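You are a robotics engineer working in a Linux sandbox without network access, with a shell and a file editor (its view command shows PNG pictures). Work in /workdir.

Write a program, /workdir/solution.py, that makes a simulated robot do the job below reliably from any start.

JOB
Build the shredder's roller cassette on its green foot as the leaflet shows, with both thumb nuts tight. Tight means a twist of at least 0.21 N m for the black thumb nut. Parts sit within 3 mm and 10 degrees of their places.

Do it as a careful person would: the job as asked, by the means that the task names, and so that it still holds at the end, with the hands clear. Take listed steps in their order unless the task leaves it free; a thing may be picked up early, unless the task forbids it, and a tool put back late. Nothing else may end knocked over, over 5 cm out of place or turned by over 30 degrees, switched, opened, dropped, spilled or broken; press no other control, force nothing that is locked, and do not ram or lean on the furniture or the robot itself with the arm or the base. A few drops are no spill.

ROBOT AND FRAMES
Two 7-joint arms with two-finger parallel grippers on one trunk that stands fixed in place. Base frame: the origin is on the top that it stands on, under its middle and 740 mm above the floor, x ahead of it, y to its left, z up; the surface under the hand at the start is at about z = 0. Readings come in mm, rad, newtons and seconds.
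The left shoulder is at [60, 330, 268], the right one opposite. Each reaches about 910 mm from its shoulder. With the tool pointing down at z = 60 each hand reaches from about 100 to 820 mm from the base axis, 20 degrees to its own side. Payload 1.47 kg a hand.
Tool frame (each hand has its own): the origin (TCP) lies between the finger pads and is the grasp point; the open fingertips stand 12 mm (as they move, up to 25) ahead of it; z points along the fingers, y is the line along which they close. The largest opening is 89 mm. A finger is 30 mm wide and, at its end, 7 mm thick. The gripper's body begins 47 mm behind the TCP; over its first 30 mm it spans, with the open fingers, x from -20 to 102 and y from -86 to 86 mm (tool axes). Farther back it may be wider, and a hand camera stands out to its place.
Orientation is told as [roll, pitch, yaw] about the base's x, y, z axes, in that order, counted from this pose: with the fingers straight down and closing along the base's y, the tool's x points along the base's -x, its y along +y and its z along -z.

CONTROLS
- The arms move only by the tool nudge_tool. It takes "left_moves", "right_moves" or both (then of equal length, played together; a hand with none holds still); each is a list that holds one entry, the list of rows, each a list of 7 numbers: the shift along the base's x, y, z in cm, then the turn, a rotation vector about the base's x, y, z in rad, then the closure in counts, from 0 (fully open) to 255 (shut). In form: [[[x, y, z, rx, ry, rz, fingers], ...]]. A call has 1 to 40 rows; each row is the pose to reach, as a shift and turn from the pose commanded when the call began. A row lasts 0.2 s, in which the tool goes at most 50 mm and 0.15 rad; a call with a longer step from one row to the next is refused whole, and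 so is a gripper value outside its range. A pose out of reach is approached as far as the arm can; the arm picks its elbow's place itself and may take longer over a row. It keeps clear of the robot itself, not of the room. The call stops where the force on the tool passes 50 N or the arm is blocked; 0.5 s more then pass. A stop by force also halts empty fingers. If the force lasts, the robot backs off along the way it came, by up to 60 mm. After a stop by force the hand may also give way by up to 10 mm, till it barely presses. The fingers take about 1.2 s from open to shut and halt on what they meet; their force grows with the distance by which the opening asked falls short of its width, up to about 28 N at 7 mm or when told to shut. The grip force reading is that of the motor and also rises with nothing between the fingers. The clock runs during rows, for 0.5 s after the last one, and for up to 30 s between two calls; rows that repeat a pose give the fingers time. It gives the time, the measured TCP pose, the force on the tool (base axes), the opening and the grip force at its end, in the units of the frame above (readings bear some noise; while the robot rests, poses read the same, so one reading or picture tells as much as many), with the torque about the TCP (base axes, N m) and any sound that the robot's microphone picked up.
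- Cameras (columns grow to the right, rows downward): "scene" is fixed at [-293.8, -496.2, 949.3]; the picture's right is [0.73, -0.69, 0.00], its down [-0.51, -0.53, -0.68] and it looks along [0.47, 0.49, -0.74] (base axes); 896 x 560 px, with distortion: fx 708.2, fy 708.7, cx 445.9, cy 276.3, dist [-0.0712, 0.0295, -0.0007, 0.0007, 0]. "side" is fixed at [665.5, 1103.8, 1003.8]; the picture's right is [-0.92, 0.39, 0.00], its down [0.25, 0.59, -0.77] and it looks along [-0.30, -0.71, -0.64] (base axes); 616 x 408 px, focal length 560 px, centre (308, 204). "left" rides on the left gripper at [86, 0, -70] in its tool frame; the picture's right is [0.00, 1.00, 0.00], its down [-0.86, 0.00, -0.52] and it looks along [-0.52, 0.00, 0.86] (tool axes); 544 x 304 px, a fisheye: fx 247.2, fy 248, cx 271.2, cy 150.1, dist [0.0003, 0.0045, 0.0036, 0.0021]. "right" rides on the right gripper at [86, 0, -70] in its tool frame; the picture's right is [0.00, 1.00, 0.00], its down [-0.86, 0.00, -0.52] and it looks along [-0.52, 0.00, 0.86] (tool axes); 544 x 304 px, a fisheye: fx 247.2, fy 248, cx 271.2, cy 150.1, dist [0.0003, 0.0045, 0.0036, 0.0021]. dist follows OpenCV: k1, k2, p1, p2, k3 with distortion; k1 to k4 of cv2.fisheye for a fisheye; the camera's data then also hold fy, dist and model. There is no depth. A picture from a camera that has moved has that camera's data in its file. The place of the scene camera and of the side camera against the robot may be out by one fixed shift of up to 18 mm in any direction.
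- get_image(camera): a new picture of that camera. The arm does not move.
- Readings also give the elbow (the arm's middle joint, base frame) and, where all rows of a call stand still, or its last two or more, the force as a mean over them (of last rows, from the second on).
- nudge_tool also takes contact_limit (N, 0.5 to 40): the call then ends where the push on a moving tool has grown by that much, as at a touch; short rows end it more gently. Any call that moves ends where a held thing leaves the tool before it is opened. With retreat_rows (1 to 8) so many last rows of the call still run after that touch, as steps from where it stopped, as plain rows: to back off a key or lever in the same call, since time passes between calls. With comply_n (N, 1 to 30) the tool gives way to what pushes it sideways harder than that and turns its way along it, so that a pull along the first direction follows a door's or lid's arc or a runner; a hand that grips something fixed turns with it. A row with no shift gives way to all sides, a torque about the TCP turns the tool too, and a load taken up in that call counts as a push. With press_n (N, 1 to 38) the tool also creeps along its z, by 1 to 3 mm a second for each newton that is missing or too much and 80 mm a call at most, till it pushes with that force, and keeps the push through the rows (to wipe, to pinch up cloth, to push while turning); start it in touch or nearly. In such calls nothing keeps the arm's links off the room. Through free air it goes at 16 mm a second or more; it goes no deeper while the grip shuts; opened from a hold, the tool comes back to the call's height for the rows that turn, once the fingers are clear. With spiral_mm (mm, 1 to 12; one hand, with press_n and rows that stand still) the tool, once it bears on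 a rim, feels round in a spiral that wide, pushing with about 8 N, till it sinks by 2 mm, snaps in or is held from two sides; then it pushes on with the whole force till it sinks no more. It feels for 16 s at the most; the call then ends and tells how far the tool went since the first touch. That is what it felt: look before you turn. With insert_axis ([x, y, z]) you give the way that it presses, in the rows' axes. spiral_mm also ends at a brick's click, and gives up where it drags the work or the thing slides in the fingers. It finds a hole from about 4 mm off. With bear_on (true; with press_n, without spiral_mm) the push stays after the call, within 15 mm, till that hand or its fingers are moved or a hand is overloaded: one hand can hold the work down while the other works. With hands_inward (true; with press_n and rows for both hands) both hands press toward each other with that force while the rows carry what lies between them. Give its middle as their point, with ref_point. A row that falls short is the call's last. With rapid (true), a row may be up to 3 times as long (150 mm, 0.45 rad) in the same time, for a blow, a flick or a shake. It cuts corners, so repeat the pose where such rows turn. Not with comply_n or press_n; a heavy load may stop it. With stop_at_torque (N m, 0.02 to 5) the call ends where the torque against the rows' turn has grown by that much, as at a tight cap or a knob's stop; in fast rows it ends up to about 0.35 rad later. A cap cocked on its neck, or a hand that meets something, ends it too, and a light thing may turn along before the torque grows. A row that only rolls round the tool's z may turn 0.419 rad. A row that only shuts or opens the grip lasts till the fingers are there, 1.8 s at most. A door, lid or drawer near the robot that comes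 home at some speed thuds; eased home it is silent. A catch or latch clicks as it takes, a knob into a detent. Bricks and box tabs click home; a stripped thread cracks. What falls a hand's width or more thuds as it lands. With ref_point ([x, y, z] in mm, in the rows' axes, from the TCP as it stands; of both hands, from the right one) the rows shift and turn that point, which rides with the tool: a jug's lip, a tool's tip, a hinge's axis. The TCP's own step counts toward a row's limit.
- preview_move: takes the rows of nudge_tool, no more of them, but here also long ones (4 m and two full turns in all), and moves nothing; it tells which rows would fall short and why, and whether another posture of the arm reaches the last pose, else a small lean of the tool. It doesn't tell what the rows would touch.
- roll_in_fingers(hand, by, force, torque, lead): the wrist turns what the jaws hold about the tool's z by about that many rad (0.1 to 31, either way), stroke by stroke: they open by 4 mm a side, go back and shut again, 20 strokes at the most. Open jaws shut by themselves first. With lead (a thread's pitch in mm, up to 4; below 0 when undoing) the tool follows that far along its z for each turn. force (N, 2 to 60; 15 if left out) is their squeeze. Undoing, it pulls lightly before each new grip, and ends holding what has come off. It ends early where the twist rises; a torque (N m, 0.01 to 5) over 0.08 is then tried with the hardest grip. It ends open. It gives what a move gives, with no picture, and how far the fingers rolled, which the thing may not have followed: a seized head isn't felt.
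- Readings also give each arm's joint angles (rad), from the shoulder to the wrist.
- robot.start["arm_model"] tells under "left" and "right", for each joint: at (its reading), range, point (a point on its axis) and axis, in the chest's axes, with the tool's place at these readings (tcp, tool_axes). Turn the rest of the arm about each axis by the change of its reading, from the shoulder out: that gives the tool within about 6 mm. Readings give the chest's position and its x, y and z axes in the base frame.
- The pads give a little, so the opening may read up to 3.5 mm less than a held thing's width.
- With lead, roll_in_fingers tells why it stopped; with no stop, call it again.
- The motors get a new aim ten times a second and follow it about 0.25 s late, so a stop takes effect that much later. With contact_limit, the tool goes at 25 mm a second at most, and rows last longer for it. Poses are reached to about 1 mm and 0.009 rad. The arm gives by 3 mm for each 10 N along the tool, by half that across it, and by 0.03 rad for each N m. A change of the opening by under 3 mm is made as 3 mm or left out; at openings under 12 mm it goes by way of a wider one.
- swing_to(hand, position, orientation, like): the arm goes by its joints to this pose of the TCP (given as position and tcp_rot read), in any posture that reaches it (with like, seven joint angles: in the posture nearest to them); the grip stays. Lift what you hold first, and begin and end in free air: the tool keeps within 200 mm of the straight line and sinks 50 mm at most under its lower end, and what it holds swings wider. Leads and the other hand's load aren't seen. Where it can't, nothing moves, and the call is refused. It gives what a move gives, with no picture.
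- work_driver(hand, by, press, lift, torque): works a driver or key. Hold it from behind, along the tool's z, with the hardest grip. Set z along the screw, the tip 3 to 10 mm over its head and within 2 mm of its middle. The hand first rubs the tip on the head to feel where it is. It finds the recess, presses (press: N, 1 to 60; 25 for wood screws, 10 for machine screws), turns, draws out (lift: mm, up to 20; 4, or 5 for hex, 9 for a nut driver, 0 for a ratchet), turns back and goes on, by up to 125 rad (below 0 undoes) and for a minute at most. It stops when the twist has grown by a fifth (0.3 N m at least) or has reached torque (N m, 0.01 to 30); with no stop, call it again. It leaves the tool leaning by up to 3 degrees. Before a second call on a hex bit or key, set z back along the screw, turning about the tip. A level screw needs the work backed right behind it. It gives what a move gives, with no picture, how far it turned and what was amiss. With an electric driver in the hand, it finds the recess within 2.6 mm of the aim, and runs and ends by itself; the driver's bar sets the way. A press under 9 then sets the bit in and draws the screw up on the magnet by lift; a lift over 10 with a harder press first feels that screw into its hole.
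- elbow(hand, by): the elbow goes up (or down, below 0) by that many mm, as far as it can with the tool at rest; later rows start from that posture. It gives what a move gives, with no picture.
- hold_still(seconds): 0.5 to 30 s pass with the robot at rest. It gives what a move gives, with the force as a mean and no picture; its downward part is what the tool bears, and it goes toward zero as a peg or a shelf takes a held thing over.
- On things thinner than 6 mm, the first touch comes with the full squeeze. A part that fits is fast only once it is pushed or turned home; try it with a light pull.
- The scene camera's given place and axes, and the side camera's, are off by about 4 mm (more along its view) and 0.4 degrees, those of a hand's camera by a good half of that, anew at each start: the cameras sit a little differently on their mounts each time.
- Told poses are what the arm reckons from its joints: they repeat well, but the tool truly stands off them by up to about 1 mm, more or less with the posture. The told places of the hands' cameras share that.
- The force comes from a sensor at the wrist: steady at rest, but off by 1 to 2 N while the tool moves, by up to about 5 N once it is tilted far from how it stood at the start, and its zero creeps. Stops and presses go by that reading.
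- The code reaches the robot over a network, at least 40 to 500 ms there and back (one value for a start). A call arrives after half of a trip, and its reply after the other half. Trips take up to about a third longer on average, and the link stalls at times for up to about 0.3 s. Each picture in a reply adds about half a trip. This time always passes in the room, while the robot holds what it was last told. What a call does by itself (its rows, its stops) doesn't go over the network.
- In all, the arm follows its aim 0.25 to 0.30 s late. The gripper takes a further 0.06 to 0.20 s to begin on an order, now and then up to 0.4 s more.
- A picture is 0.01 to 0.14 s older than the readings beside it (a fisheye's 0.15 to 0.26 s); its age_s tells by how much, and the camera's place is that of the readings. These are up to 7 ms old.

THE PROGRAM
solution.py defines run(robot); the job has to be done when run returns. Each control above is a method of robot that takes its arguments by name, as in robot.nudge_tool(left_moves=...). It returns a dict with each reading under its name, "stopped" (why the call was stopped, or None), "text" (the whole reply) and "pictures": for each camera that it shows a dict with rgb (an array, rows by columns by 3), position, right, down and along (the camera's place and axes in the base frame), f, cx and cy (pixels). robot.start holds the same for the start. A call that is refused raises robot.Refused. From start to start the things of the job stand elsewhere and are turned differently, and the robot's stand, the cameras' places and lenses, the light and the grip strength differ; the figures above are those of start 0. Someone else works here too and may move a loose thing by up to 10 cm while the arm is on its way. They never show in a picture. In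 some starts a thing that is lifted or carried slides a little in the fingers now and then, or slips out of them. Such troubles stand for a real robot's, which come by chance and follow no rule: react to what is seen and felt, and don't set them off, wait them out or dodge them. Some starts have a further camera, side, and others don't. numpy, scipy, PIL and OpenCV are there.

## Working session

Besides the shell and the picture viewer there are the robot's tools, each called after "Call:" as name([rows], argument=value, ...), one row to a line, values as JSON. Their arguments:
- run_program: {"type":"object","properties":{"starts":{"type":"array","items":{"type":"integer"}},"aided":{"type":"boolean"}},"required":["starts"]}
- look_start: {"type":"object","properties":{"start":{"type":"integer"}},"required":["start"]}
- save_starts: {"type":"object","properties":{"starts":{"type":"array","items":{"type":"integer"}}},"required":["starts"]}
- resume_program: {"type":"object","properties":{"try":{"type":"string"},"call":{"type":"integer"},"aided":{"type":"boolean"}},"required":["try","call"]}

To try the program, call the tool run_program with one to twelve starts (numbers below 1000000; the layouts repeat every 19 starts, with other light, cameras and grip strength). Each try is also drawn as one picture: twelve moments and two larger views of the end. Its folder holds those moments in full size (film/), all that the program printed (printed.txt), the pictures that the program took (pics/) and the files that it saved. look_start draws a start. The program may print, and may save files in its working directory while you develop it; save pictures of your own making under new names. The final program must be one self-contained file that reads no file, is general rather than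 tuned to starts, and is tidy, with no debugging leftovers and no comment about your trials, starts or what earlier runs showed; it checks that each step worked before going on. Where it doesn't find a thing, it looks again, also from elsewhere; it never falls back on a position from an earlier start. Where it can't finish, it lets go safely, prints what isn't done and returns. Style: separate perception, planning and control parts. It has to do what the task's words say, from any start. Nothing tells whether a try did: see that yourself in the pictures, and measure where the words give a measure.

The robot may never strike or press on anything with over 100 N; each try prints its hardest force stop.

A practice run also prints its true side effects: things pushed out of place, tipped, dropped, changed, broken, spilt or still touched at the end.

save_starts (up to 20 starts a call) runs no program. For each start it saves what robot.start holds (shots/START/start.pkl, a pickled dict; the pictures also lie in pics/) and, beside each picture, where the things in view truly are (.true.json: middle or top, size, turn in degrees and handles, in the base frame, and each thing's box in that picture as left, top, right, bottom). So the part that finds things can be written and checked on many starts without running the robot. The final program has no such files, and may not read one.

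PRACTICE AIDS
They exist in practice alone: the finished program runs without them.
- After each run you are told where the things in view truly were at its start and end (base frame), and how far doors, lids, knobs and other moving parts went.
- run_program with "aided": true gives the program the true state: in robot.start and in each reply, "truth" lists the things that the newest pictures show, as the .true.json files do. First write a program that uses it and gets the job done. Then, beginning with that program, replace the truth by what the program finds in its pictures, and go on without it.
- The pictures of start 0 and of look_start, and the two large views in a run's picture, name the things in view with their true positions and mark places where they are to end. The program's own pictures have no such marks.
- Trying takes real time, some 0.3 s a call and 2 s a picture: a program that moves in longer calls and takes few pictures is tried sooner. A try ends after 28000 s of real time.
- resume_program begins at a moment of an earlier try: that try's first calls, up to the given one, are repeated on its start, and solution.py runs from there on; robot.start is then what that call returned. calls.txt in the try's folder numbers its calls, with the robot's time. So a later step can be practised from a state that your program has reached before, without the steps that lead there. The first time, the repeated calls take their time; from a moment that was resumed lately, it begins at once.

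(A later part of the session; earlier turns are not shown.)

```bash
cd /workdir && ls && wc -l src/*.py && grep -n "def note_stray" -A48 src/3_find.py
```

```text
dev
pics
runs
shots
solution.py
src
src_v1
src_v10
src_v11
src_v2
src_v3
src_v4
src_v5
src_v6
src_v7
src_v8
src_v9
start0
tmp
  180 src/0_head.py
  143 src/1_picture.py
  170 src/2_fit.py
  350 src/3_find.py
  333 src/4_plan.py
  230 src/5_control.py
  562 src/6_job.py
 1968 total
328:    def note_stray(self, pictures, kind, spot):
329-        """Enters the part that close views of a spot show there, however it lies; tells whether they do."""
330-        views = [self.evidence(picture, kind) for picture in pictures]
331-        grid = np.stack([ground_grid(spot[:2] - 110, spot[:2] + 110, 4, z) for z in range(2, 135, 4)])
332-        for middle in stray_spots(views, kind, grid, 1.5)[:2]:
333-            place = fit_stray(views, kind, middle)
334-            if place is not None and (blocks_of(kind, place)[..., 2].min() < 25 or apart(place, self.foot) < 150):
335-                part = Part(kind, level_if_seen_so(pictures, kind, place), 250, 2, certain=True)
336-                self.loose = [old for old in self.loose if old.certain or apart(old.place, middle) > 25] + [part]
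337-                self.note_low(kind, part.place, 14)
338-                return True
339-        return False
340-
341-    def doubt(self, kind, spot):
342-        """It is no longer certain how a part at this spot lies, or that it is there: any new sighting counts more."""
343-        for part in self.parts(kind):
344-            if apart(part.place, spot) < 20:
345-                part.certain, part.sightings, part.distance = False, 0, np.inf
346-
347-    def parts(self, kind, certain=True):
348-        return [part for part in self.loose if part.kind is kind and part.certain == certain]
349-
350-
```

```bash
cd /workdir && grep -n "def righting_choices" -A75 src/4_plan.py
```

```text
258:def righting_choices(arm, part):
259-    """The same for a part that leans, is tipped over or lies on something: tilting the hand rights it.
260-
261-    A round part that the fingers cannot get across is gripped anyhow, just to bring it into the open.
262-    """
263-    kind, turn = part.kind, turn_of(part.place)
264-    along = turn[:2, 1 if kind.length else 2]
265-    floor = blocks_of(kind, part.place)[..., 2].min()
266-    yaws = polar((0, 0), along)[0] + deg(np.arange(0, 360, 180 if kind.length else 15))
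267-    slides = range(-75, 76, 25) if kind.length else [0]
268-    for yaw, tilt, slide, shift, depth in product(yaws, np.arange(-0.6, 0.9, 0.2), slides, range(-8, 9, 4), (6, 2)):
269-        middle = part.place[:3] + turn @ (0, slide, (kind.waist + kind.height) / 2)
270-        z = max(middle[2] - depth, floor + tips_above(tilt))
271-        tips = Pose(*middle[:2] + shift * heading(yaw), z, yaw, tilt)
272-        aside, _, ahead = to_tool(middle, tips)
273-        if abs(aside) < 11 and ahead < 1.5:
274-            skew = abs(along @ heading(yaw + np.pi / 2))
275-            if skew < 0.16:
276-                pitch = wrap(np.arctan2(turn[:2, 2] @ heading(yaw), turn[2, 2]), np.pi * (1 + bool(kind.waist)))
277-                down_at = np.clip(tilt - pitch, *TILT_RANGE)
278-                cost = 12 * abs(pitch + down_at - tilt)
279-            else:
280-                down_at, cost = tilt, 45 + 20 * skew * (1 - skew)
281-            cost += abs(tilt) + abs(down_at) + (abs(aside) + 2 * ahead + abs(slide)) / 10
282-            yield cost, arm.wound(backed(tips, fingertip(kind.width))), down_at
283-
284-
285-def best_grasp(room, arm, part, like=None):
286-    """The best way for this arm to take a part without touching anything else, or None. It keeps close to like."""
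287-    def change(pose):
288-        return 3 * abs(pose.yaw - like.yaw) + 10 * abs(pose.tilt - like.tilt) if like else 0
289-
290-    choices = [(cost + arm.strain(pose) + change(pose), pose, down_at)
291-               for cost, pose, down_at in (flat_choices if part.flat else righting_choices)(arm, part)]
292-    found, edges = [], np.vstack(blocks_of(part.kind, part.place))
293-    for cost, pose, down_at in sorted(choices, key=lambda choice: choice[0]):
294-        if cost + 1 > min([grasp.cost for grasp in found], default=80):
295-            break
296-        for spare in (16, 9, 5):
297-            opening = round(2 * abs(to_tool(edges, pose)[:, 1]).max() + spare)
298-            clearance = room.clearance([pose, backed(pose, 70)][:1 + bool(pose.tilt)], hand_points(opening))
299-            if clearance > 1.5:
300-                found.append(Grasp(arm, pose, opening, down_at, cost + 12 / clearance + 16 / spare))
301-                break
302-    return min(found, key=lambda grasp: grasp.cost, default=None)
303-
304-
305-def pose_over(arm, seat, z):
306-    """The upright pose that holds the load in line with its seat, its underside at this height."""
307-    load, place, yaw = arm.load, seat_place(arm.foot, seat), arm.seat_yaw
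308-    if load.kind.hexagon or load.kind.length:
309-        yaw += wrap(place[3] - load.turn - yaw, np.pi if load.kind.length else np.pi / 3)
310-    return Pose(*np.array([*place[:2], z]) - load.place(Pose(0, 0, 0, yaw, 0))[:3], yaw, 0)
311-
312-
313-def leaning_poses(arm, tips, outward, lean, opening):
314-    """The two poses with the fingertips at a point and the hand leaning in a direction."""
315-    return [arm.wound(backed(Pose(*tips, *way), fingertip(opening)))
316-            for way in ((outward, lean), (outward + np.pi, -lean))]
317-
318-
319-def pressing_poses(arm, seat, place):
320-    """Poses that push the high end of a jammed bar level: astride its post, and leaning away from the pins."""
321-    outward = arm.foot[3] + np.copysign(np.pi / 2, heading(arm.foot[3]) @ place[4:])
322-    top = max(place[2] - 8, seat.z - 2) + seat.kind.height
323-    tips = [*arm.foot[:2] + (POST_Y - 10) * heading(outward), top + 8.5]
324-    return leaning_poses(arm, tips, outward, 0.6, ASTRIDE)
325-
326-
327-def grazing_poses(arm, part, side):
328-    """Poses from which the shut fingertips, going toward the foot's middle, graze a part's rim on this side."""
329-    outward, along = arm.foot[3] + np.pi * (side < 0), (part.place[:2] - arm.foot[:2]) / SHAFT_Y
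330-    tips = part.place[:2] + (part.kind.width / 2 + 7) * heading(outward) + 30 * along
331-    return leaning_poses(arm, [*tips, part.place[2] + part.kind.height - 8], outward, 0.25, 0)
332-
333-
```

```bash
cd /workdir && cat dev/v45.py && tail -3 tmp/v45.txt | cut -c1-300
```

```text
from v14 import *
from multiprocessing import Pool
cv2.setNumThreads(1)
RINGS=[1,0.4,0,-0.4,-1]
def one(f):
    run=f.split('/')[-2]; n=f.split('case')[-1][:-4]
    c,b,ps,kind,t=loadcase(f'{run}:{n}')
    if c['found'] is None or t is None or kind not in (BUSH,NUT): return None
    mid=blocks_of(kind,c['found'])[0].mean(0)
    if apart(mid,t['centre'])>12 or t['centre'][2]>16: return None
    out=[]
    for ring in RINGS:
        views=[]
        for p in ps:
            e=np.select([p.colours&kind.colour>0,p.colours==WOOD,np.isin(p.colours,(BRIGHT,BLUE,GREEN,BRONZE))],[1,-1,-0.4]).astype(np.float32)
            m=(e==1).astype(np.uint8); e[m>cv2.erode(m,disc(1))]=ring; views.append((p,e))
        pl=fit_stray(views,kind,np.r_[t['centre'][:2],15.])
        if pl is None: out.append((-1,-1,0)); continue
        fin=level_if_seen_so(ps,kind,pl); tl=lambda q:np.degrees(np.arccos(np.clip(turn_of(q)[2,2],-1,1)))
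        cen=fin[:3]+turn_of(fin)[:,2]*kind.height/2
        out.append((tl(pl),tl(fin),apart(cen,t['centre'],3)))
    return run,n,kind.name,t['tilt'],out
if __name__=='__main__':
    fs=sorted(glob.glob('/workdir/runs/06[89]_*/case*.pkl')+glob.glob('/workdir/runs/033_*/case*.pkl'))
    with Pool(2) as P: R=[r for r in P.map(one,fs,4) if r]
    pickle.dump(R,open('/workdir/tmp/v45.pkl','wb'))
    for kind in ('bush','thumb nut'):
      for name,sel in (('upright',lambda t:t<15),('side',lambda t:15<=t<160),('inverted',lambda t:t>=160)):
        Q=[r for r in R if r[2]==kind and sel(r[3])]
        if Q: print(kind,name,len(Q),[('%d/%d/%.0f/%.1f'%(sum(abs(r[4][i][0]-r[3])>30 for r in Q),sum(abs(r[4][i][1]-r[3])>30 for r in Q),np.median([abs(r[4][i][1]-r[3]) for r in Q]),np.median([r[4][i][2] for r in Q]))) for i in range(len(RINGS))])
bush upright 97 ['0/0/0/0.7', '0/0/0/0.7', '0/0/0/0.7', '0/0/0/0.7', '0/0/0/0.7']
bush side 119 ['26/26/1/1.0', '11/11/1/1.0', '3/3/2/0.9', '2/2/3/0.7', '2/2/6/0.9']
bush inverted 34 ['8/2/0/0.9', '9/2/0/0.8', '8/2/0/0.9', '8/3/0/0.9', '9/4/0/0.9']
```

```bash
cd /workdir && cat src/0_head.py src/1_picture.py
```

```text
"""Builds the shredder's roller cassette on its green foot, as the leaflet shows.

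The file has four parts: perception (pictures to poses), planning (poses to grasps and
paths), control (the arms) and the job, which strings them together. Units are mm, rad and N.
"""
import copy
from collections import namedtuple
from contextlib import contextmanager
from dataclasses import dataclass
from functools import cache, cached_property, partial
from itertools import chain, islice, product

import cv2
import numpy as np
from scipy import ndimage
from scipy.spatial.transform import Rotation

deg = np.radians

# ------------------------------------------------------------------ the parts and the leaflet

# Colours are flags: a middling grey counts both as bright and as black.
UNSEEN, WOOD, BRIGHT, BLACK, BLUE, GREEN, BRONZE, OTHER = 0, 1, 2, 4, 8, 16, 32, 64

# width is the size across the jaws; a kind with a length is a flat bar along its own y, with
# bores for the shafts and holes for the posts; below its waist a kind has only a narrower neck.
Kind = namedtuple("Kind", "name colour width height bore waist neck length hole hexagon", defaults=(0, 0, 0, 0, False))
GEAR = Kind("gear", BRIGHT, 48.4, 12, 12.9, hexagon=True)
RING = Kind("ring", BRIGHT, 55, 11, 13.5, hexagon=True)
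SPACER = Kind("spacer", BLUE, 29.3, 11, 14.9)
BUSH = Kind("bush", BRONZE, 23.4, 18, 10.7, waist=9, neck=16)
NUT = Kind("thumb nut", BLACK, 28.5, 17.7, 9.4, waist=7, neck=17)
COVER = Kind("gear cover", BLACK, 54, 8, 16, length=180, hole=15)
PLATE = Kind("end plate", GREEN, 50, 10, 16.5, length=180, hole=9.5)
FOOT = Kind("foot", GREEN, 78.8, 18, 0, length=188.8)
DISCS, BARS = (GEAR, RING, SPACER, BUSH, NUT), (COVER, PLATE)

# The foot's frame: x runs away from the label, y to the left as seen from the label's side.
FOOT_HALF = np.array([39.4, 94.4])
FOOT_TOP = 18
SHAFT_Y, SHAFT_TOP = 22, 117.5
POST_Y, POST_TOP = 75, 121
HEXAGON_TOP = 95
PINS = [(SHAFT_Y, 4.9, SHAFT_TOP), (POST_Y, 3.9, POST_TOP)]

# A seat: where along the foot a part goes, the height of its underside, and its turn there.
Seat = namedtuple("Seat", "kind y z turn")


def leaflet():
    """The seats in the order of the leaflet's steps."""
    flats = {SHAFT_Y: deg(30), -SHAFT_Y: deg(40)}
    seats = [Seat(GEAR, y, FOOT_TOP, flats[y]) for y in (SHAFT_Y, -SHAFT_Y)]
    seats.append(Seat(COVER, 0, 31, 0))
    for layer in range(5):
        y, z = SHAFT_Y * (-1) ** layer, 39 + RING.height * layer
        seats += [Seat(RING, y, z, flats[y]), Seat(SPACER, -y, z, 0)]
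    seats.append(Seat(PLATE, 0, 96, 0))
    seats += [Seat(BUSH, y, 97, 0) for y in (SHAFT_Y, -SHAFT_Y)]
    return seats + [Seat(NUT, y, 106, 0) for y in (POST_Y, -POST_Y)]


# ------------------------------------------------------------------ the robot and its ways

BASES = {"left": (60.0, 330.0), "right": (60.0, -330.0)}
FULL_OPENING = 88.7
SHOULDER_Z, UPPER_ARM, FOREARM, WRIST_OFFSET, WRIST_LENGTH, REACH = 268, 298, 351, 76, 247, 760
USUAL_JOINTS = (-0.4, 0, 2, 0, 1.5, 0)
TOOL_DOWN = np.diag([-1.0, 1.0, -1.0])
MOUNT_DOUBT = np.array([5, 5, 5, 1, 1, 1])
# The gripper's body and its camera: from and to along the tool's x, half-width, start behind the TCP.
HAND_BLOCKS = [(-22, 22, 52, 47), (-40, 40, 52, 65), (-58, -30, 18, 75), (20, 112, 25, 62), (100, 130, 25, 90),
               (-50, 50, 50, 170)]
# The middles of balls that cover the hand, and how far they keep from those of the other arm.
HAND_BALLS = np.array([(0, 35, -25), (0, -35, -25), (75, 0, -85), (0, 0, -90), (0, 0, -170), (0, 0, -250)])
ARMS_APART = 155
ELBOW_SIZE = 150                # how far the forearm may stand out around the elbow's joint

# An upright body: its middle, yaw and half-sizes, the radius that rounds it off, and its top.
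Body = namedtuple("Body", "x y yaw half_x half_y rounding top")
STAND = [Body(*base, 0, 0, 0, radius, top) for base in BASES.values() for radius, top in ((65, 13), (56, 330))] + [
    Body(0, 0, 0, 0, 0, 50, 125), Body(-15, 0, 0, 90, 28, 0, 125), Body(-100, 0, 0, 100, 0, 30, np.inf)]

STEP, TURN_STEP = 44, 0.135     # the most that a row shifts and turns the hand
CARRY_Z = 165                   # the TCP's height at which the fingers pass over the pins
OVER_PARTS = 32                 # the height at which a load passes over the loose parts
LOWEST_OVER_PINS = 77           # the TCP's height at which the gripper's body still clears them
TALL = 290                      # nothing that stands on the bench is taken to be taller
HOVER = 62                      # how far before its grasp the hand looks at a part
TOUCH = 8                       # the push that counts as meeting something
SEATED = 3.5                    # a part seen no higher than this above its seat sits on it
PLAIN = 0.7                     # the share of a part's edges that one picture has to bear out for that
STROKE = 4.8                    # one turn of the wrist on a nut
TILT_RANGE = (-0.6, 0.9)        # how far the hand can tilt with its fingertips on the bench
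ASTRIDE = 24                    # the opening at which the fingers pass on both sides of a post
TIGHT = 0.21                    # N m

# ------------------------------------------------------------------ geometry

# A pose of a hand: the TCP, the yaw, and the tilt about the closing line (camera up is positive).
Pose = namedtuple("Pose", "x y z yaw tilt")
# A place of a thing: x, y and z of its underside, its yaw, and its lean about the base's x and y.
X, Y, Z, YAW, LEAN_X, LEAN_Y = np.eye(6)


def wrap(angle, period=2 * np.pi):
    return (angle + period / 2) % period - period / 2


def heading(angle):
    return np.stack([np.cos(angle), np.sin(angle)], -1)


def apart(first, second, axes=2):
    return np.linalg.norm(np.subtract(first[:axes], second[:axes]))


def polar(base, point):
    x, y = np.subtract(point[:2], base)
    return np.arctan2(y, x), np.hypot(x, y)


def tool_axes(pose):
    return TOOL_DOWN @ Rotation.from_euler("yz", [pose[4], pose[3]]).as_matrix().T


def from_tool(points, pose):
    return points @ tool_axes(pose) + pose[:3]


def to_tool(points, pose):
    return (points - pose[:3]) @ tool_axes(pose).T


def box_distance(points, box):
    """The level distance from points to a box given by its middle, yaw and half-sizes."""
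    local = (points - np.array(box[:2])) @ heading(box[2] + np.array([0, np.pi / 2])).T
    return np.linalg.norm(np.maximum(abs(local) - box[3:5], 0), axis=-1)


def turn_of(places):
    places = np.asarray(places, float)
    return (Rotation.from_rotvec(places[..., [4, 5, 3]] * (1, 1, 0))
            * Rotation.from_rotvec(places[..., [4, 5, 3]] * (0, 0, 1))).as_matrix()


def blocks_of(kind, place):
    """Points on the edges of the one or two convex blocks that make up a thing at this place."""
    plan = heading(deg(np.arange(0, 360, 15)))
    if kind.length:
        plan = plan / abs(plan).max(1, keepdims=True) * (1, kind.length / kind.width)
    sizes = [(kind.width, kind.waist, kind.height), (kind.neck, 0, kind.waist)][:1 + bool(kind.waist)]
    blocks = [[(*point * width / 2, z) for z in ends for point in plan] for width, *ends in sizes]
    return np.array(blocks) @ turn_of(place).T + place[:3]


def body_of(kind, place):
    points = np.vstack(blocks_of(kind, place))
    size = (kind.width / 2, kind.length / 2, 0) if kind.length else (0, 0, kind.width / 2)
    return Body(*points.mean(0)[:2], place[3], *size, points[:, 2].max())


def seat_place(foot, seat):
    return foot + np.array([*seat.y * heading(foot[3] + np.pi / 2), seat.z, seat.turn, 0, 0])


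def fingertip(opening):
    """How far ahead of the TCP the fingertips stand at this opening."""
    return np.sqrt(55 ** 2 - (opening / 2 - 8.9) ** 2) - 30.04


def finger_outline(opening):
    """Corners (y, z) of one finger and of its linkage in the tool frame, and their half-widths."""
    y, z = opening / 2, fingertip(opening)
    knee = (55.7 + 0.34 * opening, -36 - 0.36 * opening)
    return [([(y, z), (y + 7, z), (y + 7, z - 12), (y, z - 12)], 16),
            ([(y, z - 9), (y + 13, z - 9), (y + 14, z - 50), (y, z - 50)], 16),
            ([(y + 6, z - 36), (y + 24, z - 38), knee, (knee[0], knee[1] - 16), (20, -60)], 13)]


# ================================================================== PERCEPTION

class Picture:
    """A colour picture with the model of its camera, placed in the base frame."""

    def __init__(self, data):
        self.smooth = cv2.GaussianBlur(np.asarray(data["rgb"], np.float32), (0, 0), 0.6)
        self.position = np.array(data["position"], float)
        self.axes = Rotation.from_matrix([data["right"], data["down"], data["along"]]).as_matrix()
        self.focal = np.array([data["f"], data.get("fy", data["f"])])
        self.centre = np.array([data["cx"], data["cy"]])
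        self.fisheye = data.get("model") == "fisheye"
        self.dist = np.array(data.get("dist", [0, 0]), float)
        self.usable = np.pad(np.ones(np.subtract(self.smooth.shape[:2], 6), np.uint8), 3)

    def remounted(self, error):
        """The same picture from a camera shifted (mm) and turned (0.01 rad) in its own axes."""
        other = copy.copy(self)
        other.position = self.position + error[:3] @ self.axes
        other.axes = Rotation.from_rotvec(error[3:] / 100).as_matrix() @ self.axes
        return other

    def project(self, points):
        local = (points - self.position) @ self.axes.T
        side = np.hypot(local[..., 0], local[..., 1]) + 1e-9
        angle = np.arctan2(side, local[..., 2])
        if self.fisheye:
            radius = angle * np.polyval([*self.dist[::-1], 1], angle ** 2)
        else:
            radius = np.tan(np.minimum(angle, 1.0))
            radius = radius * np.polyval([self.dist[1], self.dist[0], 1], radius ** 2)
        return self.centre + self.focal * local[..., :2] * (radius / side)[..., None]

    def sample(self, layer, pixels, method=cv2.INTER_LINEAR):
        """Values of a picture-sized layer at these pixels; zero outside the picture."""
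        grid = pixels.reshape(len(pixels), -1, 2).astype(np.float32)
        return cv2.remap(layer, grid, None, method).reshape(pixels.shape[:-1] + layer.shape[2:])

    def at(self, layer, points):
        return self.sample(layer, self.project(points), cv2.INTER_NEAREST)

    def covered_by(self, points):
        """Per pixel: whether it lies among these points, which stand a few mm apart."""
        pixels = self.project(points).round().astype(int)[:, ::-1]
        layer = np.zeros_like(self.usable)
        layer[tuple(pixels[((pixels >= 0) & (pixels < layer.shape)).all(1)].T)] = 1
        return cv2.dilate(layer, disc(4))

    def hide(self, points):
        """Marks the outline of a convex body as unusable."""
        outline = cv2.convexHull(self.project(points).round().astype(np.int32))
        cv2.fillConvexPoly(self.usable, outline, 0)
        cv2.polylines(self.usable, [outline], True, 0, 3)

    def without(self, bodies):
        """The same picture with these convex bodies hidden."""
        other = copy.copy(self)
        other.usable = self.usable.copy()
        for points in bodies:
            other.hide(points)
        return other

    def hide_hand(self, pose, opening):
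        """Marks the fingers and the dark corners of the lens as unusable."""
        rows, columns = np.indices(self.usable.shape)
        self.usable[np.hypot(columns - self.centre[0], rows - self.centre[1]) > 1.05 * self.focal[0]] = 0
        for corners, half in finger_outline(opening):
            for side in (1, -1):
                body = np.array([(x, side * y, z) for y, z in corners for x in (-half, half)])
                self.hide(from_tool(body, pose))

    @cached_property
    def tones(self):
        """Per pixel: redness, blueness and brightness, as logarithms."""
        red, green, blue = np.log(self.smooth + 4).transpose(2, 0, 1)
        return np.dstack([red - green, blue - green, green])

    def wood_tone(self):
        """The tone of the bench top for this camera: the warmest wide stretch in front of the robot."""
        grid = ground_grid((100, -700), (600, 700), 10)
        tones = self.at(self.tones, grid)[self.at(self.usable, grid) > 0]
        warmth = tones[:, 0] - tones[:, 1]
        return np.median(tones[abs(warmth - np.percentile(warmth, 85)) < 0.15], axis=0)

    def sort_colours(self, wood):
        """Gives each pixel its colour, judged against the bench top's tone and its brightness near by."""
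        red, blue, light = (self.tones - wood).transpose(2, 0, 1)
        wooden = (abs(red) < 0.07) & (abs(blue) < 0.11) & (light > -0.9) & (self.usable > 0)
        shade = cv2.blur(light * wooden, (71, 71)) / (cv2.blur(wooden.astype(float), (71, 71)) + 0.02)
        grey, lit = (red < -0.04) & (blue > 0.06), light - shade
        rules = [(UNSEEN, self.usable == 0),
                 (WOOD, wooden),
                 (BRONZE, (red > 0.09) & (blue < -0.12)),
                 (BLUE, (red < -0.24) & (blue > 0.52)),
                 (GREEN, (red < -0.3) & (blue < 0.15)),
                 (BLACK, (lit < -0.9) | grey & (lit < -0.5)),
                 (BLACK | BRIGHT, grey & (lit < -0.15)),
                 (BRIGHT, grey)]
        self.colours = np.select([rule for _, rule in rules], [name for name, _ in rules], OTHER).astype(np.uint8)

    def share(self, colour, points):
        """Which share of the points that the picture shows has this colour; none if it shows few."""
        colours = self.at(self.colours, points)
        seen = colours[colours != UNSEEN]
        return np.mean(seen & colour > 0) if len(seen) > 0.4 * colours.size else 0.0

    def across(self, points, tangents):
        """The pixels of points on edges, and the picture's directions across those edges."""
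        pixels = self.project(points)
        along = self.project(points + 0.1 * tangents) - pixels
        return pixels, along[..., ::-1] * (1, -1) / np.linalg.norm(along, axis=-1, keepdims=True)

    def contrast(self, points, tangents):
        """From 0 to 1: how clearly the colour changes across each of these edge points."""
        pixels, normals = self.across(points, tangents)
        step = self.sample(self.smooth, pixels + 0.8 * normals) - self.sample(self.smooth, pixels - 0.8 * normals)
        step = np.linalg.norm(step, axis=-1) / (np.linalg.norm(self.sample(self.smooth, pixels), axis=-1) + 60)
        return step / (step + 0.12)

    def nearest_edges(self, points, tangents, reach):
        """Where the picture has an edge near each edge point: pixels, normals and whether it has one."""
        pixels, normals = self.across(points, tangents)
        steps = np.arange(-reach - 1, reach + 1.01, 0.25)
        lines = pixels[:, None] + steps[:, None] * normals[:, None]
        profile = self.sample(self.smooth, lines, cv2.INTER_CUBIC)
        slope = np.linalg.norm(profile[:, 4:] - profile[:, :-4], axis=2)
        before, here, after, steps = slope[:, :-2], slope[:, 1:-1], slope[:, 2:], steps[3:-3]
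        merit = here * ((here >= before) & (here > after)) * np.exp(-0.8 * (steps / reach) ** 2)
        best = np.arange(len(pixels)), merit.argmax(1)
        bend = np.minimum(before[best] - 2 * here[best] + after[best], -1e-6)
        offsets = steps[best[1]] + np.clip(0.125 * (before[best] - after[best]) / bend, -0.25, 0.25)
        return pixels + offsets[:, None] * normals, normals, merit[best] > 4


def disc(radius):
    return cv2.getStructuringElement(cv2.MORPH_ELLIPSE, (2 * int(radius) + 1,) * 2)


def ground_grid(low, high, cell, height=0.0):
    x, y = np.meshgrid(np.arange(low[0], high[0], cell), np.arange(low[1], high[1], cell), indexing="ij")
    return np.dstack([x, y, np.full(x.shape, height)])
```

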